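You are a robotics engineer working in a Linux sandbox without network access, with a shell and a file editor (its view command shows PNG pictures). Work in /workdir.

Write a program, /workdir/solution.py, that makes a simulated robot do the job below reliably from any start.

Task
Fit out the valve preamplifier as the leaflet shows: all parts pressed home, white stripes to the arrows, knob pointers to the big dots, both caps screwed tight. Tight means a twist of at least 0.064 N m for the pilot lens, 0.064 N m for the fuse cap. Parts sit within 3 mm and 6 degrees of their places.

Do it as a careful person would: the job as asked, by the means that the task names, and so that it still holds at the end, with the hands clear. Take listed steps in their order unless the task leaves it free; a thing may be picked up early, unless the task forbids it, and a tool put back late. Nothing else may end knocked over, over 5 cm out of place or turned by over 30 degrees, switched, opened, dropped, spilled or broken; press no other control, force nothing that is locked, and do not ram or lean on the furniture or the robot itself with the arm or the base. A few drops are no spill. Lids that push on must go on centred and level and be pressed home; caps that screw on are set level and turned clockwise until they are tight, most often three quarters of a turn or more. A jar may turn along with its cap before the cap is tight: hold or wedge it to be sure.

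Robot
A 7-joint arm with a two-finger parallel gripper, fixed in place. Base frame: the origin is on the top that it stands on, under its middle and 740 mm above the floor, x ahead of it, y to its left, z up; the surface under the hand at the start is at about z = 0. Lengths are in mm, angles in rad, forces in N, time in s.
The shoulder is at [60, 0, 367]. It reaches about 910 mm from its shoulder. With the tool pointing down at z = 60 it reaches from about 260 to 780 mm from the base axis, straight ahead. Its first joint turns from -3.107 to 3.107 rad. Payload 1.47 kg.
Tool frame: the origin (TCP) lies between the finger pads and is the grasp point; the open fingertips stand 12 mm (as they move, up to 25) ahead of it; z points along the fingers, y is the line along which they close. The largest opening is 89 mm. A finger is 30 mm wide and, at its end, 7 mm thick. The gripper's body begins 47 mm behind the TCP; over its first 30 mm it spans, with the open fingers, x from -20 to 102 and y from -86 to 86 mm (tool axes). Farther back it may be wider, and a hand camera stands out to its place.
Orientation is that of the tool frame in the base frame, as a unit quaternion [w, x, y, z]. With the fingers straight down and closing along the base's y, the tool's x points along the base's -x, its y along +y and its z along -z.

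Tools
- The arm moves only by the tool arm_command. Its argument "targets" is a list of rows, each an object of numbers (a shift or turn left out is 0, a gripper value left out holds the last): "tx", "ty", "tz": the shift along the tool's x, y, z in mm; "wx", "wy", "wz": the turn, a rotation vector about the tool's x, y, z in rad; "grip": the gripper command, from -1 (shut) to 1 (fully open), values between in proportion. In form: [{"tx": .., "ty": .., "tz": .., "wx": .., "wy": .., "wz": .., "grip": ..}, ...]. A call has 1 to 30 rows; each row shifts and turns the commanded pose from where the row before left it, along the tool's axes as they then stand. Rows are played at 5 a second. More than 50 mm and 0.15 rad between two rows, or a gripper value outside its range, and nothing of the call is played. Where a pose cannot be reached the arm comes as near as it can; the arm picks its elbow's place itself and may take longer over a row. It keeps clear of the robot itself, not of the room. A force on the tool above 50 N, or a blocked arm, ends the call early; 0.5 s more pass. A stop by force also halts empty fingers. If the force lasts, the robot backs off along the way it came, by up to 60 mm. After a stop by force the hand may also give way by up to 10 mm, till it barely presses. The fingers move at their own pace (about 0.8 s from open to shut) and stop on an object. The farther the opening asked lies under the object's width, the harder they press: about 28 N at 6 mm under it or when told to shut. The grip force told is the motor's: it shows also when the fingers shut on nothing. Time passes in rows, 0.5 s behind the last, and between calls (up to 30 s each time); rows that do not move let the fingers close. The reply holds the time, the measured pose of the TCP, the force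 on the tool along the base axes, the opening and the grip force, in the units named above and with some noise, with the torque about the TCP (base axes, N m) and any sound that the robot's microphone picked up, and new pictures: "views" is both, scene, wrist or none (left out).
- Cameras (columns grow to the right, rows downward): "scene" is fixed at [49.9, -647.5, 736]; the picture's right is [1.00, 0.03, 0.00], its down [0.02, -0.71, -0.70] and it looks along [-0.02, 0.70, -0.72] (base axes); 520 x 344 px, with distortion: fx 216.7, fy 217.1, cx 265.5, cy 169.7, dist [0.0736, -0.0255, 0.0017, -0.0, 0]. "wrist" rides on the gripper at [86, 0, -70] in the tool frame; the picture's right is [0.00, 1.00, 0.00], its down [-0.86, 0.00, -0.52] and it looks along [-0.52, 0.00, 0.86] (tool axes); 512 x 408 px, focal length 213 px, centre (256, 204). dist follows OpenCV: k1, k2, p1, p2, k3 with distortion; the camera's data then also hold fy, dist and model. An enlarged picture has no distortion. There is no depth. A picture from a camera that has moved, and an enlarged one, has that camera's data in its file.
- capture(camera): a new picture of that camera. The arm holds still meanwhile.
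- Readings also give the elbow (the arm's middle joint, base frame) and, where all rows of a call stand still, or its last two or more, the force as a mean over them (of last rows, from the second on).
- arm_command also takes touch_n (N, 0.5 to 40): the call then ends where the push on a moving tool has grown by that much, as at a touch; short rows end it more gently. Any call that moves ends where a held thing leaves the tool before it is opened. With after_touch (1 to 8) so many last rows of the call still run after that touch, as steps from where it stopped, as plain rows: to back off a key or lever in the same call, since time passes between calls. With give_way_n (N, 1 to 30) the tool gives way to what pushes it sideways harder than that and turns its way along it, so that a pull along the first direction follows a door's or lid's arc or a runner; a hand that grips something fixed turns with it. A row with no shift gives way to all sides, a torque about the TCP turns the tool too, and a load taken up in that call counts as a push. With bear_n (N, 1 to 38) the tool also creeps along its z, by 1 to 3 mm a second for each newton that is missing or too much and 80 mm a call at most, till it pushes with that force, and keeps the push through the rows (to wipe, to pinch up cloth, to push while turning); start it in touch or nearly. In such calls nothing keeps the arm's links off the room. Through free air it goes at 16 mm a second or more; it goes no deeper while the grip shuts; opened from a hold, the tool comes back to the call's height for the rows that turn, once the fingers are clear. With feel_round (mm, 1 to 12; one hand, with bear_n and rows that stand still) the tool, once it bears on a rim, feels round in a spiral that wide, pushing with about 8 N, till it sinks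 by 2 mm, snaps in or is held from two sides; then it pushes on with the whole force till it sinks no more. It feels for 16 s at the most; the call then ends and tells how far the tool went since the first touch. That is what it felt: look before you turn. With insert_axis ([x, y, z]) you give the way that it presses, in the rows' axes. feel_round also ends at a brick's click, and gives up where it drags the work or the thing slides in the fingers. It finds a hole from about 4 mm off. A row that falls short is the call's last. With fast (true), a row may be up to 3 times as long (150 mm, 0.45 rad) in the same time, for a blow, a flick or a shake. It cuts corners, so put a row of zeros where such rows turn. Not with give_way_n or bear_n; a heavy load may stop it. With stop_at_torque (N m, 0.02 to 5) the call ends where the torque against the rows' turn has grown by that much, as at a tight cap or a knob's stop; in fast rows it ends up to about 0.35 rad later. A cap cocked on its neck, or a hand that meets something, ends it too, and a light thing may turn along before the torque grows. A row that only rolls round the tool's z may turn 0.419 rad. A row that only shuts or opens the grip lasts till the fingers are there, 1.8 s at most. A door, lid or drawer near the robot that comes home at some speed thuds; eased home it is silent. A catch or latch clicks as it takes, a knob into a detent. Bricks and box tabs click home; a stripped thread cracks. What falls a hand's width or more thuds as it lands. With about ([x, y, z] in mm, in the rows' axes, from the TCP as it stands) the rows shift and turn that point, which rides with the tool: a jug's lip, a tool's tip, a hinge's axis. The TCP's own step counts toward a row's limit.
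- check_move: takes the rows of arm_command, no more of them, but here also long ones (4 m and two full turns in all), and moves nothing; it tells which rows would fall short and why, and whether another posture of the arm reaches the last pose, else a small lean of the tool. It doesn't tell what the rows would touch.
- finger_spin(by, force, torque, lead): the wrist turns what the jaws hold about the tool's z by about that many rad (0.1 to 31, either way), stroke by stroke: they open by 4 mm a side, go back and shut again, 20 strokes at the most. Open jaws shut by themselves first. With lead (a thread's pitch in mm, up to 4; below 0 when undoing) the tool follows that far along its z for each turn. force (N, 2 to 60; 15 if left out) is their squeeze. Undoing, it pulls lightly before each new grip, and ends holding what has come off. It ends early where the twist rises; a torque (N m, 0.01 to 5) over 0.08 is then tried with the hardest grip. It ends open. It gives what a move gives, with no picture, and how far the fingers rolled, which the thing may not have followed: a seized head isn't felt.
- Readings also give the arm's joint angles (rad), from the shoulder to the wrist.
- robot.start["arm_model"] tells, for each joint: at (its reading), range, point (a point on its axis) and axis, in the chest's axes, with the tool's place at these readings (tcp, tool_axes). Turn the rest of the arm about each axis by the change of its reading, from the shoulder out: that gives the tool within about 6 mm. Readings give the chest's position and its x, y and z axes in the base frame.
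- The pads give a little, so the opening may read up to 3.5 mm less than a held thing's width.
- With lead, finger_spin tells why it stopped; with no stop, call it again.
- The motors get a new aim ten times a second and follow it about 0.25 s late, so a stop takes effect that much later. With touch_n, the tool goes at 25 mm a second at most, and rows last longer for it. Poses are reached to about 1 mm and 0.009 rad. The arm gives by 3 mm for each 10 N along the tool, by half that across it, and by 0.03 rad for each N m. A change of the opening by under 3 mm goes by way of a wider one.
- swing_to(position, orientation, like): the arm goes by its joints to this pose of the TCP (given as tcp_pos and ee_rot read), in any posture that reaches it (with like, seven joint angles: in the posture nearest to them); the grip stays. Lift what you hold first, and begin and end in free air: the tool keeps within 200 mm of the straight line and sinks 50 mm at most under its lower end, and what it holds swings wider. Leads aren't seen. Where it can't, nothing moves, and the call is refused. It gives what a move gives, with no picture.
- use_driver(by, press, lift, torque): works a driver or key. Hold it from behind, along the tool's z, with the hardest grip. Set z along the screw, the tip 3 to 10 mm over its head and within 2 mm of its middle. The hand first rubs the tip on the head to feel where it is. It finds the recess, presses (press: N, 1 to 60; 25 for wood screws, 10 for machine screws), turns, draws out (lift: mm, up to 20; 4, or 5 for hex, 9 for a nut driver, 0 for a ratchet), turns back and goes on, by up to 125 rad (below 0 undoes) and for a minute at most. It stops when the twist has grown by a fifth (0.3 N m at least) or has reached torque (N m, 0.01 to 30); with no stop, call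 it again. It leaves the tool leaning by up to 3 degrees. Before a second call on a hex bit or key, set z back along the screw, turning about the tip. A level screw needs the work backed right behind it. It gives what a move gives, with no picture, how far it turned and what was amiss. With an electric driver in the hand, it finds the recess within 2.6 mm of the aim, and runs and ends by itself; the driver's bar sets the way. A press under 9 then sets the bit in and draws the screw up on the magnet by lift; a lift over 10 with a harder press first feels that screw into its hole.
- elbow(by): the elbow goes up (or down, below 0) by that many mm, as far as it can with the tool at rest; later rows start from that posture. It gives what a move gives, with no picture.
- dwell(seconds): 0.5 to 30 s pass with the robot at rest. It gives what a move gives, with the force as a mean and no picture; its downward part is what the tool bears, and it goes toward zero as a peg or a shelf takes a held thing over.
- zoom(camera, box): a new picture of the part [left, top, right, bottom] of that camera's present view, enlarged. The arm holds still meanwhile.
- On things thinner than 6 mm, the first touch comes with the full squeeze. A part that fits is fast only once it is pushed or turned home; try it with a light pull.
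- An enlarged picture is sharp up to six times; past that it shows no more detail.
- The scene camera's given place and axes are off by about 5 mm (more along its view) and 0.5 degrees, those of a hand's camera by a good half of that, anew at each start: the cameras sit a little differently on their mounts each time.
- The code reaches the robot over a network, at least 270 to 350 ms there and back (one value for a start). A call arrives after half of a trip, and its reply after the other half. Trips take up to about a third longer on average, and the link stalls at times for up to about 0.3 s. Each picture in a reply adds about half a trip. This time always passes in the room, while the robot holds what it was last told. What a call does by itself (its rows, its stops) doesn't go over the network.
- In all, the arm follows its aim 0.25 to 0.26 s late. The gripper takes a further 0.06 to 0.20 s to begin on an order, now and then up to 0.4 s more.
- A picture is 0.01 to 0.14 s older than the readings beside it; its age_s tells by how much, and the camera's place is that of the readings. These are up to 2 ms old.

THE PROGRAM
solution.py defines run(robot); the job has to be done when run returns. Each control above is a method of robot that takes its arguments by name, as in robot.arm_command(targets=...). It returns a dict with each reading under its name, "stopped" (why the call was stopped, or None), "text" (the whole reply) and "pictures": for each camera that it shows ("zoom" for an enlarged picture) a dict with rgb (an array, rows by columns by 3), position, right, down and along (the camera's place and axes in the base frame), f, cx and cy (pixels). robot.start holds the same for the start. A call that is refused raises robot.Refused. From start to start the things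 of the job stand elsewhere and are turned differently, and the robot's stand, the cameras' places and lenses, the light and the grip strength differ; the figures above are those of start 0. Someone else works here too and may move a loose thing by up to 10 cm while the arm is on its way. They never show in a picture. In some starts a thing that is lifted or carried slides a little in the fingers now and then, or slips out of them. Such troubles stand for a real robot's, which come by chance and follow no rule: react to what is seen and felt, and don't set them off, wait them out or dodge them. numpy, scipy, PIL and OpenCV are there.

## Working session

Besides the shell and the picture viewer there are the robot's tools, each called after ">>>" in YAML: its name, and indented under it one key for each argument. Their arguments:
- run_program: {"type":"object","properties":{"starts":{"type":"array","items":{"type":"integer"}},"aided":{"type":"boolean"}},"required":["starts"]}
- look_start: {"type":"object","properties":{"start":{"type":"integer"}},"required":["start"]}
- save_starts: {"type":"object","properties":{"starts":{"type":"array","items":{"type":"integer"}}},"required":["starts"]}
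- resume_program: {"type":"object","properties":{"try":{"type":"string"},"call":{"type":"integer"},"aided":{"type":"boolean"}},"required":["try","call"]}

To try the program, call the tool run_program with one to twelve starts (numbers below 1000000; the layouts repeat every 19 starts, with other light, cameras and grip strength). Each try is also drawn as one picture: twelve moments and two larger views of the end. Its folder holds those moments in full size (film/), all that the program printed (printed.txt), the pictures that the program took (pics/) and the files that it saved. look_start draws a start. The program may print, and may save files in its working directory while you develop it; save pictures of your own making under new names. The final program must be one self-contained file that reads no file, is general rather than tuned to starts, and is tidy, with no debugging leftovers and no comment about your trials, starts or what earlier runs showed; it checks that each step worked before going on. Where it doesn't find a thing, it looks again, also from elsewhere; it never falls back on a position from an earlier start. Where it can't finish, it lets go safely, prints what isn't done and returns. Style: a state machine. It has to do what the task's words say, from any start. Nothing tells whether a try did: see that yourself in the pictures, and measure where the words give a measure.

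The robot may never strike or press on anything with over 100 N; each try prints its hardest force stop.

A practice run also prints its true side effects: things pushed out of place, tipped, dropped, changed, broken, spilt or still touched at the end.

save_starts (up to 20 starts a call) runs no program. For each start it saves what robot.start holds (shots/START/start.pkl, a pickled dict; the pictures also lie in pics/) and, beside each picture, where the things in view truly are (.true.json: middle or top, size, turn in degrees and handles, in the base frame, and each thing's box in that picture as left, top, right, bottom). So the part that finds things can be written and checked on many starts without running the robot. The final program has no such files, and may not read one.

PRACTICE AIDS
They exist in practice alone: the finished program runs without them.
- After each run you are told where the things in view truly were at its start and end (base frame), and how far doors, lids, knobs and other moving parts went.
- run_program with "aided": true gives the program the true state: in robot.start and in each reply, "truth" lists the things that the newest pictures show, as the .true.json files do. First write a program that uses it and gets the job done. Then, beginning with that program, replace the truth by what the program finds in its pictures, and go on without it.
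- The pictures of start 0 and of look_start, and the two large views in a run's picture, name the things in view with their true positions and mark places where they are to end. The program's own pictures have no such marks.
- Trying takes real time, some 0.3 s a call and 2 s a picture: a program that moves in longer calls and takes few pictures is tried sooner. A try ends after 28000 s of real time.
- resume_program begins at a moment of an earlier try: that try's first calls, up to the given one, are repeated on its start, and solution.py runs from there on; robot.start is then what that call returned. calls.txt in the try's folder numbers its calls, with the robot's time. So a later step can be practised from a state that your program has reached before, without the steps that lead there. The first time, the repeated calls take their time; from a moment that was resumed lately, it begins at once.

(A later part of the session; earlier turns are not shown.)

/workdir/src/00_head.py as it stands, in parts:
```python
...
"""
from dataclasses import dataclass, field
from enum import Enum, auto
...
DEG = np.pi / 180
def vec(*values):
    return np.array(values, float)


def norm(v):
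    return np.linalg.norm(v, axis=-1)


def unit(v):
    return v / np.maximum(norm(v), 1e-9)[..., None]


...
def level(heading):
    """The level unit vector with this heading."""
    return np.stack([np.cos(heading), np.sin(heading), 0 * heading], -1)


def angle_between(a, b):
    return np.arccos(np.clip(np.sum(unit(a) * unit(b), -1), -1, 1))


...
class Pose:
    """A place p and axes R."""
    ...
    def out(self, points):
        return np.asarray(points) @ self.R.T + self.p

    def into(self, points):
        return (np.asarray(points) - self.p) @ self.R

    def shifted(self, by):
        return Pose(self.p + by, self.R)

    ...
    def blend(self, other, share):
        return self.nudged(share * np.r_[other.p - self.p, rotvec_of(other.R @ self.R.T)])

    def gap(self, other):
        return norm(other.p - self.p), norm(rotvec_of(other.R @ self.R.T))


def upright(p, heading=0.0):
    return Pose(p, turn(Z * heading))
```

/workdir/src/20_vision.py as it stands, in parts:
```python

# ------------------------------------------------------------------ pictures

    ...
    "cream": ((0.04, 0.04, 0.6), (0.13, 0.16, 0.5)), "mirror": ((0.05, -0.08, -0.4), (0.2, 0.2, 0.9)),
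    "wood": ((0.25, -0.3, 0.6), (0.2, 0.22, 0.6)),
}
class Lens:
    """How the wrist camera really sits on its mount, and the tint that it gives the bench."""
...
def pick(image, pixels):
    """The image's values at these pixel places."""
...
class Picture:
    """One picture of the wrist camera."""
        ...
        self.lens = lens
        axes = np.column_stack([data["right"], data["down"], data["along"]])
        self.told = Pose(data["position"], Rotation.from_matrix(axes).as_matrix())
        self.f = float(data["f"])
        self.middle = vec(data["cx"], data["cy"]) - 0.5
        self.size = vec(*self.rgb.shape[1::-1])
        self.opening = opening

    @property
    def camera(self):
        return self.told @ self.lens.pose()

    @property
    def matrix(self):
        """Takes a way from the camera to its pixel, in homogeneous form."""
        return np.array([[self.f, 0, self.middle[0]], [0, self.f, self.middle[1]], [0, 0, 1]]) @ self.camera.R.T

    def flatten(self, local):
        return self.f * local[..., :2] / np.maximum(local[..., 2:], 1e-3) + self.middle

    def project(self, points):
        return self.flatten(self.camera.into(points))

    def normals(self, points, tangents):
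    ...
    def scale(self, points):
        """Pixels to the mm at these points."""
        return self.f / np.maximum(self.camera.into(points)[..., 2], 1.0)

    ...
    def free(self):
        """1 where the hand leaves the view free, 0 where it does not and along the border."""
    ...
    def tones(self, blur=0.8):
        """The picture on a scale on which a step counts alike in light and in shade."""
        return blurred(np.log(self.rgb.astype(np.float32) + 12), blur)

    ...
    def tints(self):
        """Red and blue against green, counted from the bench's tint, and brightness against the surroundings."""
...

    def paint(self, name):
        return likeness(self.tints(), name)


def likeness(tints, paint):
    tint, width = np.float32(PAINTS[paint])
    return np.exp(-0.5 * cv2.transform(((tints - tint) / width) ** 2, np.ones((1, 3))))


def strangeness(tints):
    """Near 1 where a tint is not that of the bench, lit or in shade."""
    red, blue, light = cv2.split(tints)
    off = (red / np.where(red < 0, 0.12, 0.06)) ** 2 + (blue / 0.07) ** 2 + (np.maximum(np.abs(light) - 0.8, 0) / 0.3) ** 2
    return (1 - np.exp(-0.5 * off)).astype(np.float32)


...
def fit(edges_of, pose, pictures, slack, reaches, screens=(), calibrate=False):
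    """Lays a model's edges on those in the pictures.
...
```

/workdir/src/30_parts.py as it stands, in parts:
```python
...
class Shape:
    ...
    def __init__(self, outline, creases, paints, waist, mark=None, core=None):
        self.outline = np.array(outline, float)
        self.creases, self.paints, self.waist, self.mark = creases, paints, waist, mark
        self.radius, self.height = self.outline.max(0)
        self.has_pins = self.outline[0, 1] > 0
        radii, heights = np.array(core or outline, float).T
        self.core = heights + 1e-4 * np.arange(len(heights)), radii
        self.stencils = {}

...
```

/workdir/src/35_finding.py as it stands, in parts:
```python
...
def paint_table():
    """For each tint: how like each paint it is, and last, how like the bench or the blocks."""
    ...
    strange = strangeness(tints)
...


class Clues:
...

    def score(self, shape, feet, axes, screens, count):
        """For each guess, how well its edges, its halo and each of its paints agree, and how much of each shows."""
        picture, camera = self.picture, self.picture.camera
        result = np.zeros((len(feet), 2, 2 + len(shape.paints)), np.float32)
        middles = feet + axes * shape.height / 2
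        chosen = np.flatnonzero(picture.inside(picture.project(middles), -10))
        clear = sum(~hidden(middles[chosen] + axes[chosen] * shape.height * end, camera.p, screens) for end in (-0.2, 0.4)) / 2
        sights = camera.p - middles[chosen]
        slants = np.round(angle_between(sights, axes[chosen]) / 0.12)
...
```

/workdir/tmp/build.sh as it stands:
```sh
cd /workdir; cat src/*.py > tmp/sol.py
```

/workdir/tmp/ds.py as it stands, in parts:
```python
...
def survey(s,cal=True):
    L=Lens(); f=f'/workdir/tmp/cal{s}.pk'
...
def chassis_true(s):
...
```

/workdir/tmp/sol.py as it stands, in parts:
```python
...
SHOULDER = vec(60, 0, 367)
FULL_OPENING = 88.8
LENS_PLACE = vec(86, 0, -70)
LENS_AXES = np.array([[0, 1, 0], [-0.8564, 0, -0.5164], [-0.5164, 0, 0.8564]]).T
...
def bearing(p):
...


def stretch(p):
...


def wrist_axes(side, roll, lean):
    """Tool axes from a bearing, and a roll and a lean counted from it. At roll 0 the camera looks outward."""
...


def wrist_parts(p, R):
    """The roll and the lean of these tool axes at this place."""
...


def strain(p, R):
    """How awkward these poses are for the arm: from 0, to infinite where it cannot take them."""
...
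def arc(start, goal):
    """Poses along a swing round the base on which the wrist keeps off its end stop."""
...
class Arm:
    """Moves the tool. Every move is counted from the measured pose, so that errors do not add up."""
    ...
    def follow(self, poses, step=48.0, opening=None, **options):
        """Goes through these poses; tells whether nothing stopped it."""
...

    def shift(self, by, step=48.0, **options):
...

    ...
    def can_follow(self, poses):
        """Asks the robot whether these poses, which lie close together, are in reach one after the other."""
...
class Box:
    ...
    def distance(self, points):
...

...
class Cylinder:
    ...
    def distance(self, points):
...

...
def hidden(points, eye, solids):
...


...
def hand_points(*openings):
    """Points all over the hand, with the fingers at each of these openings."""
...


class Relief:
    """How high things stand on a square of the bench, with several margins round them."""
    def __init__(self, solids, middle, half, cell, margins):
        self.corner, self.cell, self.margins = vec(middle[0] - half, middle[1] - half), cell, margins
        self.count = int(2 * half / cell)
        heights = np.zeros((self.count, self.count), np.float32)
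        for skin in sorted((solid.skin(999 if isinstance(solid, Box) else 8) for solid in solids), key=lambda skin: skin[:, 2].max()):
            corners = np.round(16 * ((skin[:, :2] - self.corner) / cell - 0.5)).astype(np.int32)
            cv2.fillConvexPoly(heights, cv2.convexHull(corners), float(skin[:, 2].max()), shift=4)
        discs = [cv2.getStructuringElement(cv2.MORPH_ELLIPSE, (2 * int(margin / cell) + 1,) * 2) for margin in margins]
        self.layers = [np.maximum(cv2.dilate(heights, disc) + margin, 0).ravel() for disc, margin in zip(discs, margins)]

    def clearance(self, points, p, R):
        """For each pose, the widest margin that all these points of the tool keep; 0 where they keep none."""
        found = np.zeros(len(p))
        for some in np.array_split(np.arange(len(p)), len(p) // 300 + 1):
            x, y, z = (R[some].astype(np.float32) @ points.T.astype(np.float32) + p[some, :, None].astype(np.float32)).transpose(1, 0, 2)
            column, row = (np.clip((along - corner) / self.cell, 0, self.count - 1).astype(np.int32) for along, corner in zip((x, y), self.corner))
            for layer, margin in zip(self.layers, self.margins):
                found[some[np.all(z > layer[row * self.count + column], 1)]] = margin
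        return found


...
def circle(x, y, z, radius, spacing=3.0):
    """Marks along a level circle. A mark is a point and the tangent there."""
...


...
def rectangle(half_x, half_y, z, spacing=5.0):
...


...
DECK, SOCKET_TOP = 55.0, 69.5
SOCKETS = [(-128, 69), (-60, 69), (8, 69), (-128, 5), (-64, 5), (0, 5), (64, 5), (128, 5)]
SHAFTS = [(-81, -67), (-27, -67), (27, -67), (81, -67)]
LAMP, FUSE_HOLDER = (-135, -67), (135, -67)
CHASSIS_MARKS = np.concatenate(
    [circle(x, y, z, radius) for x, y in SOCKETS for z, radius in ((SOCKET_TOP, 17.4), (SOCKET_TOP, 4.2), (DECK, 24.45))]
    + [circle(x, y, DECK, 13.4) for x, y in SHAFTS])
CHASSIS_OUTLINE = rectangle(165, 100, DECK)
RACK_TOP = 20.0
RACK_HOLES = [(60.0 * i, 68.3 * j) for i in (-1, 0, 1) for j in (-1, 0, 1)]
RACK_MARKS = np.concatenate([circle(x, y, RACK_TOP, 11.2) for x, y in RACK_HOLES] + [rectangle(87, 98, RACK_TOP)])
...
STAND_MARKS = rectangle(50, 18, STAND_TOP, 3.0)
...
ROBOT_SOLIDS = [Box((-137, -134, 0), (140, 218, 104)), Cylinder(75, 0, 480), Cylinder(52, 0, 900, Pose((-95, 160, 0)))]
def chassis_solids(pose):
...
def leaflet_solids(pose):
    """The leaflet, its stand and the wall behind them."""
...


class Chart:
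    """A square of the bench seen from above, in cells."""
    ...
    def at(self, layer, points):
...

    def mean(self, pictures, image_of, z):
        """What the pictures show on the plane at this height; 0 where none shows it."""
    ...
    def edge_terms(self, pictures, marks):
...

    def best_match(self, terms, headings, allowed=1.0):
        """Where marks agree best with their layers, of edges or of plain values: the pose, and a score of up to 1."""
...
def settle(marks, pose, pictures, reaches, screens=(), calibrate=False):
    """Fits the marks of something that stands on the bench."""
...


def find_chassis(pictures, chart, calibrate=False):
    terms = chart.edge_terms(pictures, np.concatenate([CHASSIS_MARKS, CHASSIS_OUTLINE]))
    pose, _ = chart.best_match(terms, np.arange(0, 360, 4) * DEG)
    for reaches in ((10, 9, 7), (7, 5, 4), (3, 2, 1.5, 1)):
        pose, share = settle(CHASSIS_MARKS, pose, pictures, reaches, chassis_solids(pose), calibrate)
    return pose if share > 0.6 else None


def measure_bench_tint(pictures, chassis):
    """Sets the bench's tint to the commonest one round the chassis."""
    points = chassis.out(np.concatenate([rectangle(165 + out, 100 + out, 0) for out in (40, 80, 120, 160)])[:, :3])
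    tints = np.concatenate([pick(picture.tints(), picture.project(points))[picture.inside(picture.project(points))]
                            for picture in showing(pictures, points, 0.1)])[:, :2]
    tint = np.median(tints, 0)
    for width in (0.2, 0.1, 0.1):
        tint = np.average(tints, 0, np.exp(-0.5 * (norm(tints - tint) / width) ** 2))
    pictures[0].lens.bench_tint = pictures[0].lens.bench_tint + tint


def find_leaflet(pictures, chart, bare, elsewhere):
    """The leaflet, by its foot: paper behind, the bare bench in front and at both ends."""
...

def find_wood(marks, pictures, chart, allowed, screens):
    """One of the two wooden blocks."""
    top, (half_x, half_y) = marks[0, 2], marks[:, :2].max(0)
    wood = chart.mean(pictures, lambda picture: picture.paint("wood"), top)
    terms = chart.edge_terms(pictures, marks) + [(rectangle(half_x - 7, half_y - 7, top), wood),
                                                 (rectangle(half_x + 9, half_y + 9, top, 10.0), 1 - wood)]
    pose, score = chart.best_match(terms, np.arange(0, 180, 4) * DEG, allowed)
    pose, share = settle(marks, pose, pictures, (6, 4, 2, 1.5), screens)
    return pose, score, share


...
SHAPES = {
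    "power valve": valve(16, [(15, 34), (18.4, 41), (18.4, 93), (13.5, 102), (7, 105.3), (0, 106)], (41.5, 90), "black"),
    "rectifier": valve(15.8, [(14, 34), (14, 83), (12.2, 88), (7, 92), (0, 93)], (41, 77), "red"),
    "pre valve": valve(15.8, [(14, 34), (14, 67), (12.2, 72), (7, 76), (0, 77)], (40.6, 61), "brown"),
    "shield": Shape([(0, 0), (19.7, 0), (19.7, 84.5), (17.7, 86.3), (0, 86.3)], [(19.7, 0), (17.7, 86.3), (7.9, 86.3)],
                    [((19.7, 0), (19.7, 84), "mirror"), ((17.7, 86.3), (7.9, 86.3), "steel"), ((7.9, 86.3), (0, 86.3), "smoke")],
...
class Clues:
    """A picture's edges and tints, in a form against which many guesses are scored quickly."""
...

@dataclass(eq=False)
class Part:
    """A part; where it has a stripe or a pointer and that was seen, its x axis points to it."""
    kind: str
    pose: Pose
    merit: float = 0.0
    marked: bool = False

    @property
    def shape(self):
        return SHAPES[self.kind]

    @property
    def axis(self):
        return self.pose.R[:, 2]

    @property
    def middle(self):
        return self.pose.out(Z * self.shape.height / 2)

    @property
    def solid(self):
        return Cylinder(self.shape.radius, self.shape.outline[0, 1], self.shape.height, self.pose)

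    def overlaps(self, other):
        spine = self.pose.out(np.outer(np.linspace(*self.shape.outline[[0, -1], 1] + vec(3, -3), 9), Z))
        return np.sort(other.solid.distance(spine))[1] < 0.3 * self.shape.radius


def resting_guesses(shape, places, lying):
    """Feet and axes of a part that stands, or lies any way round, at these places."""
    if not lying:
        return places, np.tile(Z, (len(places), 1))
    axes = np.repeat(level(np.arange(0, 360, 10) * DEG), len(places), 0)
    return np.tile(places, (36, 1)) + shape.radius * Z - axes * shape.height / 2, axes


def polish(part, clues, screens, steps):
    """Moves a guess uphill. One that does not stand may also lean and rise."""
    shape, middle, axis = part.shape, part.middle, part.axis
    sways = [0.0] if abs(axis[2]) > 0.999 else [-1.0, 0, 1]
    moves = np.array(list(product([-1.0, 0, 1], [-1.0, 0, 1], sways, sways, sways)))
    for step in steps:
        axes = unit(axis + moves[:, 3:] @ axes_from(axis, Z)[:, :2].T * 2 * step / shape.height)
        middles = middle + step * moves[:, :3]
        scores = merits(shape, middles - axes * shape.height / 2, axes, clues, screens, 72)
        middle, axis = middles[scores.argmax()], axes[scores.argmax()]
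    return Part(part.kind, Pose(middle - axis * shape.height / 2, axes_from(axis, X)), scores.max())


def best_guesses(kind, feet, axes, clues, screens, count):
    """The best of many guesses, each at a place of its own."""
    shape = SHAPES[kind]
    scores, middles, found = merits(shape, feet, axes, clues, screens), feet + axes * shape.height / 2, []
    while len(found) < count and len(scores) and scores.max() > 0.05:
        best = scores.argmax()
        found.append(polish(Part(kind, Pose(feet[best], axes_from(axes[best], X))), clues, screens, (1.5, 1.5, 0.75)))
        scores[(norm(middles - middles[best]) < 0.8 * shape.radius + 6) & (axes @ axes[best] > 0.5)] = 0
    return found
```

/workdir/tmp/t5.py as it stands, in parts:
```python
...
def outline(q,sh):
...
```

```bash
cd /workdir && python3 - <<'E'
v=open('src/20_vision.py').read()
v=v.replace('''    "wood": ((0.25, -0.3, 0.6), (0.2, 0.22, 0.6)),''','''    "ebony": ((0.14, -0.06, -1.0), (0.18, 0.2, 0.9)), "wood": ((0.25, -0.3, 0.6), (0.2, 0.22, 0.6)),''')
v=v.replace('''    @property
    def camera(self):''','''    def reduced(self, point, scale):
        """A copy with at most so many pixels to the mm at this point."""
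        share, copied = min(scale / self.scale(point), 1.0), copy(self)
        copied.rgb = cv2.resize(self.rgb, None, fx=share, fy=share, interpolation=cv2.INTER_AREA)
        copied.f, copied.middle, copied.size = self.f * share, (self.middle + 0.5) * share - 0.5, vec(*copied.rgb.shape[1::-1])
        return copied

    @property
    def camera(self):''')
open('src/20_vision.py','w').write(v)
h=open('src/00_head.py').read()
h=h.replace("from dataclasses","from copy import copy\nfrom dataclasses")
open('src/00_head.py','w').write(h)
p=open('src/30_parts.py').read()
p=p.replace('(41.5, 90), "black")','(41.5, 90), "ebony")')
open('src/30_parts.py','w').write(p)

s=open('src/25_fixtures.py').read()
a=s.index('def find_chassis'); b=s.index('def measure_bench_tint')
s=s[:a]+'''@dataclass(eq=False)
class Fixture:
    """The chassis or one of the two wooden blocks: the valve rack and the fuse stand."""
    marks: np.ndarray
    build: callable
    pose: Pose

    @property
    def solids(self):
        return self.build(self.pose)

    def refit(self, pictures, reaches=(3, 1.5, 0.8), screens=(), calibrate=False):
        """Tells whether the pictures show it at about its place, and then sets that place right."""
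        pose, share = settle(self.marks, self.pose, pictures, reaches, self.solids + list(screens), calibrate)
        if share > 0.5:
            self.pose = pose
        return share > 0.5


def find_chassis(pictures, chart, screens=(), calibrate=False):
    terms = chart.edge_terms(pictures, np.concatenate([CHASSIS_MARKS, CHASSIS_OUTLINE]))
    pose, _ = chart.best_match(terms, np.arange(0, 360, 4) * DEG)
    for reaches in ((10, 9, 7), (7, 5, 4)):
        pose, _ = settle(CHASSIS_MARKS, pose, pictures, reaches, chassis_solids(pose), calibrate)
    chassis = Fixture(CHASSIS_MARKS, chassis_solids, pose)
    return chassis if chassis.refit(pictures, (3, 2, 1.5, 1), screens, calibrate) else None


'''+s[b:]
a=s.index('def find_wood')
s=s[:a]+'''def find_block(marks, pictures, chart, allowed, screens):
    top, (half_x, half_y) = marks[0, 2], marks[:, :2].max(0)
    wood = chart.mean(pictures, lambda picture: likeness(picture.tints(), "wood"), top)
    terms = chart.edge_terms(pictures, marks) + [(rectangle(half_x - 7, half_y - 7, top), wood),
                                                 (rectangle(half_x + 9, half_y + 9, top, 10.0), 1 - wood)]
    pose, score = chart.best_match(terms, np.arange(0, 180, 4) * DEG, allowed)
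    return Fixture(marks, lambda at: [Box((-half_x, -half_y, 0), (half_x, half_y, top), at)],
                   settle(marks, pose, pictures, (6, 4, 2, 1.5), screens)[0]) if score > 0.42 else None
'''
open('src/25_fixtures.py','w').write(s)
v=open('src/20_vision.py').read()
v=v.replace('''
    def paint(self, name):
        return likeness(self.tints(), name)
''','')
open('src/20_vision.py','w').write(v)

s=open('src/35_finding.py').read()
a=s.index('def resting_guesses'); b=s.index('def polish')
s=s[:a]+s[b:]
s=s.replace("scores.max() > 0.05","scores.max() > 0.03")
s=s.replace('''    marked: bool = False
''','''    marked: bool = False
    sure: bool = False
''').replace('''    @property
    def solid(self):
        return Cylinder(self.shape.radius, self.shape.outline[0, 1], self.shape.height, self.pose)
''','''    @property
    def stands(self):
        return self.axis[2] > 0.99

    @property
    def solid(self):
        return Cylinder(self.shape.radius, 0, self.shape.height, self.pose)
''').replace('''        return np.sort(other.solid.distance(spine))[1] < 0.3 * self.shape.radius''','''        return np.sort(other.solid.distance(spine))[1] < 0.3 * self.shape.radius''')
s+='''

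def refine(part, pictures, screens, reaches=(2.5, 1.5, 0.8, 0.5)):
    """Fits a part to close pictures; gives it anew, and the share of its edges that were met."""
    slack = vec(4, 4, 0.3, 0.003, 0.003, 0) if abs(part.axis[2]) > 0.999 else vec(4, 4, 3, 0.1, 0.1, 0.1)
    pose, share = fit(part.shape.edges, part.pose, pictures, slack, reaches, screens)
    return replace(part, pose=pose), share


def mark_evidence(part, picture, screens, angles):
    """For each angle round a part: how much a picture shows a white line there, and how well it could."""
    start, end, width = part.shape.mark
    radius, height = np.linspace(start, end, 12).T
    ways = level(angles[:, None, None] + np.outer(width / radius, (-0.85, -0.25, 0, 0.25, 0.85)))
    points = part.pose.out(radius[:, None, None] * ways + height[:, None, None] * Z)
    across, up = unit(np.subtract(end, start))
    normals, eye = (up * level(angles) - across * Z) @ part.pose.R.T, picture.camera.p
    pixels = picture.project(points)
    white = pick(picture.tones(max(0.1 * width * picture.scale(part.middle), 0.5)).min(-1), pixels)
    shown = (pick(picture.free(), pixels).min(-1) > 0.99) & ~hidden(points[:, :, 2], eye, screens)
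    contrast = np.where(shown, white[..., 1:4].min(-1) - np.maximum(white[..., 0], white[..., 4]), np.nan)
    contrast = np.take_along_axis(np.sort(contrast, 1), (0.3 * shown.sum(1)).astype(int)[:, None], 1)[:, 0]
    facing = np.sum(normals * unit(eye - points[:, 6, 2]), -1)
    dazzled = np.clip((5.55 - np.median(white[..., [0, 4]], (1, 2))) / 0.4, 0.1, 1)
    return np.nan_to_num(contrast), np.clip((facing - 0.2) / 0.4, 0, 1) * (shown.mean(1) > 0.6) * dazzled


def find_mark(part, pictures, screens):
    """The angle round a part's axis of its stripe or pointer, and how clearly that shows."""
    angles = np.arange(360) * DEG
    contrasts, weights = np.array([mark_evidence(part, picture, screens, angles) for picture in pictures]).transpose(1, 0, 2)
    score = np.sum(weights * np.sqrt(np.clip(contrasts, 0, 1)), 0) / (weights.sum(0) + 0.3)
    score = ndimage.uniform_filter1d(score, 3, mode="wrap")
    near = (score.argmax() + np.arange(-12, 13)) % 360
    return np.angle(np.sum(np.maximum(score[near] - 0.4 * score.max(), 0) * np.exp(1j * angles[near]))), score.max()
'''
open('src/35_finding.py','w').write(s)
h=open('src/00_head.py').read()
h=h.replace("dataclass, field","dataclass, replace")
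open('src/00_head.py','w').write(h)
E
cat > src/45_workplace.py <<'E'


# ----------------------------------------------------------------- workplace

@dataclass(eq=False)
class Seat:
    """A place for a part. Its foot first meets something at the height rim, and ends at the height home."""
    name: str
    kind: str
    place: tuple
    rim: float
    home: float
    facing: float = None
    screwed: bool = False


TO_ARROW, TO_BIG_DOT = -np.pi / 2, np.pi / 2


def socket(name, kind, index):
    return Seat(name, kind, SOCKETS[index], SOCKET_TOP, 56.0, TO_ARROW)


STEPS = [
    [socket("left power valve", "power valve", 0), socket("right power valve", "power valve", 1), socket("rectifier", "rectifier", 2)],
    [socket(f"{side} pre valve", "pre valve", 4 + k) for k, side in enumerate(("left", "middle", "right"))],
    [Seat(f"{side} shield", "shield", SOCKETS[4 + k], 133.0, DECK) for k, side in enumerate(("left", "middle", "right"))],
    [socket("input transformer", "input transformer", 3), socket("output transformer", "output transformer", 7)],
    [Seat(f"{name} knob", f"{colour} knob", place, 70.0, 56.5, TO_BIG_DOT)
     for name, colour, place in zip(("gain", "bass", "treble", "level"), ("black", "red", "red", "black"), SHAFTS)],
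    [Seat("bulb", "bulb", LAMP, 69.0, 54.5), Seat("fuse", "fuse", FUSE_HOLDER, 75.0, 54.0)],
    [Seat("pilot lens", "lens", LAMP, 82.0, 61.0, screwed=True), Seat("fuse cap", "fuse cap", FUSE_HOLDER, 86.0, 68.7, screwed=True)],
]
SEATS = [seat for step in STEPS for seat in step]
RACK_DEPTH = RACK_TOP - 13.5


class Workplace:
    """What is known of the bench and of the things on it."""

    def __init__(self):
        self.chassis = self.rack = self.stand = self.leaflet = self.chart = self.bare = self.bench = None
        self.guesses, self.fitted = [], []

    def seat_pose(self, seat):
        return self.chassis.pose @ upright((*seat.place, seat.home), seat.facing or 0.0)

    def fitted_part(self, seat):
        return Part(seat.kind, self.seat_pose(seat))

    def missing(self, kind):
        return sum(seat.kind == kind and seat not in self.fitted for seat in SEATS)

    def loose(self):
        """The likeliest guesses that agree with one another and with the number of parts."""
        chosen = []
        for part in sorted(self.guesses, key=lambda part: (part.sure, part.merit), reverse=True):
            if sum(other.kind == part.kind for other in chosen) < self.missing(part.kind) and \
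                    not any(part.overlaps(other) or other.overlaps(part) for other in chosen):
                chosen.append(part)
        return chosen

    def forget(self, part):
        """Drops a guess and its rivals."""
        self.guesses = [other for other in self.guesses if not (other.overlaps(part) or part.overlaps(other))]

    def furniture(self):
        fixtures = [solid for fixture in (self.chassis, self.rack, self.stand) if fixture for solid in fixture.solids]
        return ROBOT_SOLIDS + fixtures + (leaflet_solids(self.leaflet) if self.leaflet else [])

    def solids(self, without=()):
        parts = self.loose() + [self.fitted_part(seat) for seat in self.fitted]
        return self.furniture() + [part.solid for part in parts if part not in without]

    def screens(self, part):
        """What may stand between the camera and a part."""
        return [solid for solid in self.solids([part]) if solid.distance(part.middle) > 0.0]

    def large_screens(self):
        return [solid for solid in self.furniture() if solid.bound > 60 and solid.pose.p[2] > 20]

    def take_stock(self, pictures):
        """Finds the furniture round the chassis, and the bare bench."""
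        chart, screens = Chart(self.chassis.pose.p, 720, 4.0), self.chassis.solids[:2]
        self.chart, self.bare = chart, chart.mean(pictures, lambda picture: 1 - strangeness(picture.tints()), 0)
        self.bench = ndimage.binary_closing(ndimage.binary_opening(self.bare > 0.6, iterations=2), np.ones((3, 3)), 30)
        from_chassis = screens[0].distance(chart.points)
        self.rack = find_block(RACK_MARKS, pictures, chart, from_chassis > 50, screens)
        from_rack = self.rack.solids[0].distance(chart.points) if self.rack else np.inf
        self.stand = find_block(STAND_MARKS, pictures, chart, (from_chassis > 10) & (from_rack > 10), screens)
        self.leaflet = find_leaflet(pictures, chart, self.bare, (from_chassis > 40) & (from_rack > 20))

    def holes(self, kind):
        """Where the foot of such a part is when it stands in one of the blocks."""
        if SHAPES[kind].has_pins and self.rack:
            return self.rack.pose.out([(*place, RACK_DEPTH) for place in RACK_HOLES])
        return self.stand.pose.out([(26, 0, 0), (-26, 0, 0)]) if kind == "fuse" and self.stand else np.zeros((0, 3))

    def search(self, pictures, kinds, middle, radius, fallen=False, count=5):
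        """Guesses for these kinds of part within a circle. One that has fallen may rest anywhere, any way up."""
        chart, screens = Chart(middle, radius + 60, 3.0), self.large_screens()
        pictures = [picture.reduced(middle, 1.3) if radius < 100 else picture for picture in pictures]
        clues, strange = [Clues(picture) for picture in pictures], {picture: strangeness(picture.tints()) for picture in pictures}
        filled = lru_cache(None)(lambda z: chart.mean(pictures, strange.get, z))
        ground = Relief(self.furniture(), middle, radius + 60, 3.0, (0,))
        places = chart.points[norm((chart.points - middle)[..., :2]) < radius]
        places = places[(ground.height(places) < (115 if fallen else 21)) & (stretch(places) < 900)]
        places = places[(self.chart.at(self.bench, places) > 0.5) | (ground.height(places) > 0)]
        found = []
        for kind in kinds:
            shape, holes = SHAPES[kind], self.holes(kind)
            holes = holes[norm((holes - middle)[:, :2]) < radius]
            rests = [(holes, np.tile(Z, (len(holes), 1)))]
            for axes in [[Z]] * (fallen or kind != "fuse") + [[-Z]] * fallen + [level(np.arange(0, 360, 10) * DEG)] * (fallen or shape.has_pins):
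                rests.append(resting(shape, places, np.array(axes), ground, lambda points, z: chart.at(filled(z), points)))
            for feet, axes in rests:
                found += best_guesses(kind, feet, axes, clues, screens, count)
        return found


def resting(shape, places, ways, ground, filled):
    """Feet and axes of a part that rests at these places, its axis these ways, where the pictures show something."""
    axes = np.repeat(ways, len(places), 0)
    middles = np.tile(places, (len(ways), 1))
    floors = np.max([ground.height(middles + end * shape.height * axes) for end in (-0.25, 0, 0.25)], 0)
    rise = shape.radius if abs(ways[0, 2]) < 0.5 else shape.height / 2
    feet, kept = middles + np.outer(floors + rise, Z) - axes * shape.height / 2, np.ones(len(axes), bool)
    for start, end, paint in shape.paints:
        points = feet + axes * (start[1] + end[1]) / 2
        if paint != "mirror":
            kept &= (floors > 0) | (filled(points, 10 * round((rise + ways[0, 2] * (start[1] + end[1] - shape.height) / 2) / 10)) > 0.4)
    return feet[kept], axes[kept]
E
python3 - <<'E'
s=open('/workdir/src/15_solids.py').read()
a=s.index('    def clearance')
s=s[:a]+'''    def cells(self, x, y):
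        column, row = (np.clip((along - corner) / self.cell, 0, self.count - 1).astype(np.int32) for along, corner in zip((x, y), self.corner))
        return row * self.count + column

    def height(self, points):
        return self.layers[0][self.cells(points[..., 0], points[..., 1])]

    def clearance(self, points, p, R):
        """For each pose, the widest margin that all these points of the tool keep; 0 where they keep none."""
        found = np.zeros(len(p))
        for some in np.array_split(np.arange(len(p)), len(p) // 200 + 1):
            x, y, z = (np.float32(R[some]) @ np.float32(points.T) + np.float32(p[some, :, None])).transpose(1, 0, 2)
            cells = self.cells(x, y)
            for layer, margin in zip(self.layers, self.margins):
                found[some[np.all(z > layer[cells], 1)]] = margin
        return found
'''
s=s.replace("np.maximum(cv2.dilate(heights, disc) + margin, 0).ravel()","(cv2.dilate(heights, disc) + margin).ravel()").replace("vec(middle[0] - half, middle[1] - half), cell","np.float32([middle[0] - half, middle[1] - half]), cell")
open('/workdir/src/15_solids.py','w').write(s)
E
cat > src/60_pilot.py <<'E'


# ---------------------------------------------------------- moving and looking

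class Trouble(Exception):
    """A move that did not go as planned."""


LEANS = np.array([0 * Z] + [0.35 * level(side) for side in np.arange(6) * np.pi / 3] + [0.7 * level(side * DEG) for side in (-130, -90, -50)])
VIEW_ROLLS = np.arange(45, 320, 27) * DEG


class Pilot:
    """Takes the hand about without touching anything, and takes the pictures."""

    def __init__(self, arm, place):
        self.arm, self.place, self.lens = arm, place, Lens()
        self.load = np.zeros((0, 3))

    def relief(self):
        return Relief(self.place.solids(), SHOULDER, 1100, 4.0, (12, 28))

    def route(self, start, goal, points, relief):
        """The lowest way up, across and down that is free; None if there is none."""
        fallback = None
        for rise in (None, 0, 40, 80, 130, 190, 260):
            ends = [end if rise is None else end.shifted(Z * (max(start.p[2], goal.p[2]) + rise - end.p[2])) for end in (start, goal)]
            poses = [ends[0]] + arc(*ends)
            p, R = np.array([pose.p for pose in poses]), np.array([pose.R for pose in poses])
            between = [a.blend(b, 0.5) for a, b in zip(poses, poses[1:])]
            room = relief.clearance(points, np.r_[p, [pose.p for pose in between]], np.r_[R, [pose.R for pose in between]]).min()
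            if room and np.all(np.isfinite(strain(p[1:-1], R[1:-1]))):
                if room == relief.margins[-1]:
                    return poses + [goal]
                fallback = fallback or poses + [goal]
        return fallback

    def travel(self, goal, opening=None):
        arm = self.arm
        points = np.r_[hand_points(*{round(arm.width), round(opening or arm.width)}), self.load]
        poses = self.route(arm.pose, goal, points, self.relief())
        if poses is None:
            raise Trouble("there is no free way for the hand")
        if not arm.follow([pose for pose, last in zip(poses, [arm.pose] + poses) if max(pose.gap(last)) > 1e-3] or [goal], opening=opening):
            raise Trouble(f"the arm was stopped on its way: {arm.reply['stopped'] or 'out of reach'}")

    def picture(self, box):
        reply = self.arm.robot.zoom(camera="wrist", box=[int(side) for side in box])
        return Picture(reply["pictures"]["zoom"], self.lens, self.arm.width)

    def picture_of(self, point, radius):
        """An enlarged picture of a ball round this point."""
        local = (self.arm.pose @ Pose(LENS_PLACE, LENS_AXES)).into(point)
        half = np.clip(213 * radius * norm(local) / local[2] ** 2, 34, 204) * vec(512 / 408, 1)
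        middle = np.clip(vec(256, 204) + 213 * local[:2] / local[2], half, vec(512, 408) - half)
        return self.picture(np.r_[middle - half, middle + half].round())

    def vantage(self, point, distance, slants, worth, screens):
        """The best free pose from which the camera sees this point; worth rates the ways from the point to the camera."""
        start = self.arm.pose
        ways = np.array([np.sin(slant) * level(side) + np.cos(slant) * Z for slant in slants for side in np.arange(24) * np.pi / 12])
        gains = worth(ways) - 5.0 * np.array([hidden(point[None], point + distance * way, screens)[0] for way in ways])
        rolls, leans = map(np.array, zip(*product(VIEW_ROLLS, LEANS)))
        R = np.tile(wrist_axes(bearing(point), rolls, leans), (len(ways), 1, 1))
        sights, gains = np.repeat(-distance * ways, len(rolls), 0), np.repeat(gains, len(rolls))
        p, local = point - sights - R @ LENS_PLACE, np.einsum("ni,nij->nj", sights, R @ LENS_AXES)
        across, down = (local[:, :2] / np.maximum(local[:, 2:], 1)).T
        effort = norm(p - start.p) / 1500 + np.abs(wrist_parts(p, R)[0] - wrist_parts(start.p, start.R)[0]) / 8
        costs = 0.3 * strain(p, R) + effort + 0.3 * (across ** 2 + (down + 0.25) ** 2) - gains
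        costs[(np.abs(across) > 0.8) | (down < -0.6) | (down > -0.1)] = np.inf
        best = np.argsort(costs)[:min(np.isfinite(costs).sum(), 500)]
        relief, points = self.relief(), hand_points(round(FULL_OPENING))
        for k in best[relief.clearance(points, p[best], R[best]) == relief.margins[-1]][:12]:
            poses = self.route(start, Pose(p[k], R[k]), points, relief)
            if poses and self.arm.can_follow(poses):
                return Pose(p[k], R[k])
        return None

    def view(self, point, radius, distance, slants, worth, screens=()):
        """Goes to a good vantage and takes a picture there; None if there is none."""
        for farther in (1.0, 1.3, 1.7):
            pose = self.vantage(point, distance * farther, slants, worth, screens)
            if pose:
                self.travel(pose, FULL_OPENING)
                return self.picture_of(point, radius)
        return None

    def sweep(self, rounds):
        """Pictures of the whole bench, from high up."""
        pictures = []
        for radius, roll, lean, sides in rounds:
            for side in sides * DEG:
                goal = Pose(SHOULDER * vec(1, 1, 0) + radius * level(side) + 340 * Z, wrist_axes(side, roll * DEG, -Y * lean * DEG))
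                if self.arm.follow(arc(self.arm.pose, goal)):
                    pictures += [self.picture(box) for box in ((0, 0, 256, 230), (256, 0, 512, 230))]
        return pictures


def apart_from(pictures, point):
    """Rates ways to the camera by how much they differ from those of these pictures."""
    def worth(ways):
        return np.min([angle_between(ways, picture.camera.p - point) for picture in pictures] + [np.full(len(ways), 1.3)], 0)
    return worth
E
cat > tmp/e5.py <<'E'


import pickle,time
def run(robot):
    arm,place=Arm(robot),Workplace(); pilot=Pilot(arm,place); log={}
    def T(tag): print(tag,'t',arm.reply['t'],'cpu %.0f'%time.process_time())
    P=pilot.sweep([(420,90,10,np.linspace(-115,95,11)),(330,270,0,np.linspace(115,-95,8))])
    place.chassis=find_chassis(P,Chart(SHOULDER+X*100,800,5.0),calibrate=True); T('chassis')
    measure_bench_tint(P,place.chassis.pose)
    P=[p for p in P if strangeness(p.tints()[::8,::8]).mean()<0.95]
    place.take_stock(P); T('stock')
    place.guesses=place.search(P,list(SHAPES),place.chassis.pose.p,650); T('search %d'%len(place.loose()))
    log['e0']=pilot.lens.error.copy(); V=[]; mid=place.chassis.pose.out(Z*60)
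    for d,r in ((330,200),(200,170),(260,190),(200,170),(330,200),(220,170)):
        V.append(pilot.view(mid,r,d,(0.35,0.7),apart_from(V,mid)))
    place.chassis.refit(V+P,(2,1,0.6,0.6),calibrate=True); T('calib'); print(log['e0'].round(4),pilot.lens.error.round(4))
    log['cal']=V; log['looks']=[]; log['lens']=pilot.lens; log['survey']=P
    log['place']=dict(chassis=place.chassis.pose,rack=place.rack.pose,stand=place.stand.pose,leaflet=place.leaflet,guesses=place.guesses,bare=place.bare,bench=place.bench)
    for part in sorted(place.loose(),key=lambda p:bearing(p.middle)):
        V=[]
        try:
            for k in range(3 if part.shape.has_pins else 2):
                v=pilot.view(part.middle,40+0.4*part.shape.height,230,(0.6,0.85) if part.shape.has_pins else (0.45,0.7),apart_from(V,part.middle),place.screens(part))
                if v: V.append(v)
        except Trouble as e: print(part.kind,part.middle.round(),e); arm.shift(Z*50)
        log['looks'].append((part,V))
    T('done %s'%[len(v) for _,v in log['looks']])
    pickle.dump(log,open('log.pk','wb'))
E
cat > tmp/mk.sh <<'E'
cd /workdir; sh tmp/build.sh; cat tmp/sol.py $1 > solution.py
E
sed -i 's/pickle.dump(log,open(.log.pk.,.wb.))/open("log.pk","wb").write(pickle.dumps(plain(log)))/' tmp/e5.py
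cat >> tmp/e5.py <<'E'
def plain(o):
    if isinstance(o,dict): return {k:plain(v) for k,v in o.items()}
    if isinstance(o,(list,tuple)): return [plain(v) for v in o]
    if isinstance(o,(Pose,Part,Picture,Lens)): return dict(plain(o.__dict__),cls=type(o).__name__)
    return o
E
sh tmp/mk.sh tmp/e5.py
cat > tmp/t14.py <<'E'
from ds import *
class Fake:
    class Refused(Exception): pass
    start=dict(tcp_pos=[472,-220,363],ee_rot=[0,0,1,0],width=88.5)
    def check_move(s,targets): return dict(text='every row is in reach')
def world(s):
    P=survey(s); P=[p for p in P if strangeness(p.tints()[::8,::8]).mean()<0.95]
    w=Workplace(); w.chassis=Fixture(CHASSIS_MARKS,chassis_solids,chassis_true(s)); t0=time.time(); w.take_stock(P); t1=time.time()
    w.guesses=w.search(P,list(SHAPES),w.chassis.pose.p,650); print(s,len(w.loose()),'%.0f %.0f'%(t1-t0,time.time()-t1),' '.join('%s%.0f'%(p.kind[:2]+p.kind[-1],100*p.merit) for p in w.loose()))
    return w
if __name__=='__main__':
    w=world(19); a=Arm(Fake()); pl=Pilot(a,w)
    for part in w.loose():
        t0=time.time(); v=pl.vantage(part.middle,230,(0.6,0.85),apart_from([],part.middle),w.screens(part))
        print(part.kind,part.middle.round(),v and (v.p.round(),np.degrees(wrist_parts(v.p,v.R)[0]).round(),wrist_parts(v.p,v.R)[1]),'%.2f'%(time.time()-t0))
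E
export OMP_NUM_THREADS=1 OPENBLAS_NUM_THREADS=1; /usr/bin/time -f %MkB python3 tmp/t14.py 2>&1 || python3 tmp/t14.py
```

```text
bash: line 528: /usr/bin/time: No such file or directoryTraceback (most recent call last):
  File "/workdir/tmp/t14.py", line 12, in <module>
    w=world(19); a=Arm(Fake()); pl=Pilot(a,w)
  File "/workdir/tmp/t14.py", line 9, in world
    w.guesses=w.search(P,list(SHAPES),w.chassis.pose.p,650); print(s,len(w.loose()),'%.0f %.0f'%(t1-t0,time.time()-t1),' '.join('%s%.0f'%(p.kind[:2]+p.kind[-1],100*p.merit) for p in w.loose()))
              ~~~~~~~~^^^^^^^^^^^^^^^^^^^^^^^^^^^^^^^^^^^^^
  File "/workdir/tmp/sol.py", line 1154, in search
    for axes in [[Z]] * (fallen or kind != "fuse") + [[-Z]] * fallen + [level(np.arange(0, 360, 10) * DEG)] * (fallen or shape.has_pins):
                                                                       ~~~~~~~~~~~~~~~~~~~~~~~~~~~~~~~~~~~~~^~~~~~~~~~~~~~~~~~~~~~~~~~~~
TypeError: can't multiply sequence by non-int of type 'numpy.bool'
```

```bash
cd /workdir && sed -i 's/self.has_pins = self.outline\[0, 1\] > 0/self.has_pins = outline[0][1] > 0/' src/30_parts.py && sh tmp/mk.sh tmp/e5.py && export OMP_NUM_THREADS=1 OPENBLAS_NUM_THREADS=1; python3 tmp/t14.py
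```

```text
19 19 14 95 shd33 shd30 fup29 blb29 reb28 our26 reb26 blb25 les23 rer23 pre21 bub21 inr19 shd18 pre16 poe16 poe16 pre15 fue7
shield [ 309. -282.   43.] (array([ 298., -339.,  188.]), 51.0, array([ 0.35,  0.04, -0.  ])) 0.19
shield [576. -30.  43.] (array([513.,  -6., 189.]), 69.0, array([ 0.16, -0.31,  0.  ])) 0.20
fuse cap [360. -80.  12.] (array([ 375., -130.,  157.]), 52.0, array([ 0.35,  0.05, -0.  ])) 0.19
black knob [ 412. -120.   10.] (array([ 395., -144.,  163.]), 49.0, array([ 0.2 , -0.29,  0.  ])) 0.19
red knob [ 335. -217.   10.] (array([ 321., -256.,  155.]), 51.0, array([ 0.35,  0.04, -0.  ])) 0.18
output transformer [438. 375.  35.] None 0.62
red knob [326. -30.  10.] (array([ 351., -124.,  117.]), 61.0, array([ 0.34,  0.1 , -0.  ])) 0.23
black knob [ 421. -187.   10.] (array([ 396., -194.,  163.]), 48.0, array([ 0.19, -0.29,  0.  ])) 0.19
lens [ 515. -100.   16.] (array([452., -53., 162.]), 67.0, array([ 0.15, -0.32,  0.  ])) 0.20
rectifier [649.  69.  46.] (array([551.,  73., 181.]), 97.0, array([ 0.17, -0.31,  0.  ])) 0.45
pre valve [712.  90.  38.] (array([615., 109., 158.]), 69.0, array([ 0., -0.,  0.])) 0.28
bulb [440. -25.  14.] (array([425., -49., 160.]), 76.0, array([ 0.19, -0.29,  0.  ])) 0.22
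input transformer [740. 426.  15.] (array([693., 380., 150.]), 100.0, array([ 0.18, -0.3 ,  0.  ])) 0.56
shield [  65. -169.   43.] (array([ 170., -257.,  157.]), 78.0, array([-0.05,  0.35,  0.  ])) 0.19
pre valve [490. 318.  13.] None 0.60
power valve [858. 277.  16.] (array([767., 257., 151.]), 98.0, array([ 0.17, -0.31,  0.  ])) 0.31
power valve [793. 198.  21.] (array([692., 178., 126.]), 98.0, array([-0.18, -0.3 ,  0.  ])) 0.58
pre valve [799. 368.  17.] (array([727., 332., 151.]), 99.0, array([ 0.18, -0.3 ,  0.  ])) 0.47
fuse [184.  -1.  16.] (array([257., -54., 132.]), 60.0, array([ 0.09,  0.34, -0.  ])) 0.19
```

```bash
cd /workdir && python3 - <<'E'
s=open('src/45_workplace.py').read()
s=s.replace("clues, strange = [Clues(picture) for picture in pictures], {picture: strangeness(picture.tints()) for picture in pictures}\n        filled = lru_cache(None)(lambda z: chart.mean(pictures, strange.get, z))",
"clues = {picture: Clues(picture) for picture in pictures}\n        filled = lru_cache(None)(lambda z: chart.mean(pictures, lambda picture: clues[picture].foreign(), z))")
s=s.replace("axes, clues, screens, count)","axes, clues.values(), screens, count)").replace("(floors > 0) |","(floors > RACK_TOP) |")
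open('src/45_workplace.py','w').write(s)
s=open('src/35_finding.py').read()
s=s.replace('''    def score(self''','''    def foreign(self):
        """Near 1 where the picture shows neither the bench nor a block."""
        return 1 - paint_table()[-1][self.tints].reshape(self.picture.rgb.shape[:2]) / np.float32(127)

    def score(self''')
open('src/35_finding.py','w').write(s)
E
sh tmp/build.sh; cat > tmp/t15.py <<'E'
from t14 import *
import cProfile,pstats
pr=cProfile.Profile(); pr.enable(); w=world(19); pr.disable(); pstats.Stats(pr).sort_stats('cumtime').print_stats(16)
a=Arm(Fake()); pl=Pilot(a,w)
part=[p for p in w.loose() if p.kind=='output transformer'][0]
ro=pl.route
def route(s,g,pts,rel):
    r=ro(s,g,pts,rel); poses=arc(s,Pose([*g.p[:2],363],g.R)); print(g.p,r is None,strain(np.array([q.p for q in poses]),np.array([q.R for q in poses]))); return r
pl.route=route
pl.vantage(part.middle,230,(0.6,0.85),apart_from([],part.middle),w.screens(part))
E
export OMP_NUM_THREADS=1 OPENBLAS_NUM_THREADS=1; python3 tmp/t15.py | cut -c1-170 | grep -v '^$' | head -26
```

```text
19 19 15 69 shd33 shd30 fup29 blb29 reb28 our26 reb26 blb25 les23 rer23 pre21 bub21 inr19 shd18 pre16 poe16 poe16 pre15 fue7
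         9770209 function calls (9760963 primitive calls) in 84.186 seconds
   Ordered by: cumulative time
   List reduced from 494 to 16 due to restriction <16>
   ncalls  tottime  percall  cumtime  percall filename:lineno(function)
        1    0.020    0.020   84.188   84.188 /workdir/tmp/t14.py:6(world)
        1    0.019    0.019   68.949   68.949 /workdir/tmp/sol.py:1143(search)
       28    0.094    0.003   53.888    1.925 /workdir/tmp/sol.py:1001(best_guesses)
      271    0.038    0.000   53.533    0.198 /workdir/tmp/sol.py:947(merits)
10055/841    0.376    0.000   53.496    0.064 {built-in method builtins.sum}
      271    0.049    0.000   53.454    0.197 /workdir/tmp/sol.py:942(agreements)
     9485    0.065    0.000   53.130    0.006 /workdir/tmp/sol.py:943(<genexpr>)
     9214   13.525    0.001   53.066    0.006 /workdir/tmp/sol.py:910(score)
    27642    0.671    0.000   21.250    0.001 /workdir/tmp/sol.py:916(<genexpr>)
    18674    0.387    0.000   20.590    0.001 /workdir/tmp/sol.py:280(hidden)
   129140    5.018    0.000   14.526    0.000 /workdir/tmp/sol.py:241(hides)
        1    0.001    0.001   14.448   14.448 /workdir/tmp/sol.py:1126(take_stock)
       16    1.685    0.105   12.993    0.812 /workdir/tmp/sol.py:1165(resting)
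       81    0.016    0.000   12.296    0.152 /workdir/tmp/sol.py:988(polish)
   504881   12.008    0.000   12.008    0.000 {method 'reduce' of 'numpy.ufunc' objects}
       13    0.215    0.017   11.034    0.849 /workdir/tmp/sol.py:619(mean)
[404.52 341.57 180.99] True [ inf 0.9  0.75 0.61 0.48 0.37 0.27 0.19 0.12 0.07 0.03 0.01 0.   0.   0.   0.   0.   0.  ]
[457.61 350.22 179.92] True [ inf  inf 0.96 0.86 0.78 0.7  0.62 0.55 0.48 0.42 0.36 0.3  0.25 0.21 0.17]
[488.93 363.2  179.92] True [ inf  inf 0.94 0.85 0.76 0.67 0.59 0.52 0.45 0.38 0.33 0.27 0.22 0.18 0.14]
[438.13 346.   180.99] True [ inf 0.88 0.72 0.58 0.45 0.34 0.24 0.16 0.1  0.05 0.02 0.   0.   0.   0.   0.   0.   0.  ]
[443.29 349.68 187.56] True [ inf  inf 0.95 0.86 0.77 0.69 0.61 0.54 0.47 0.41 0.35 0.29 0.24 0.2 ]
```

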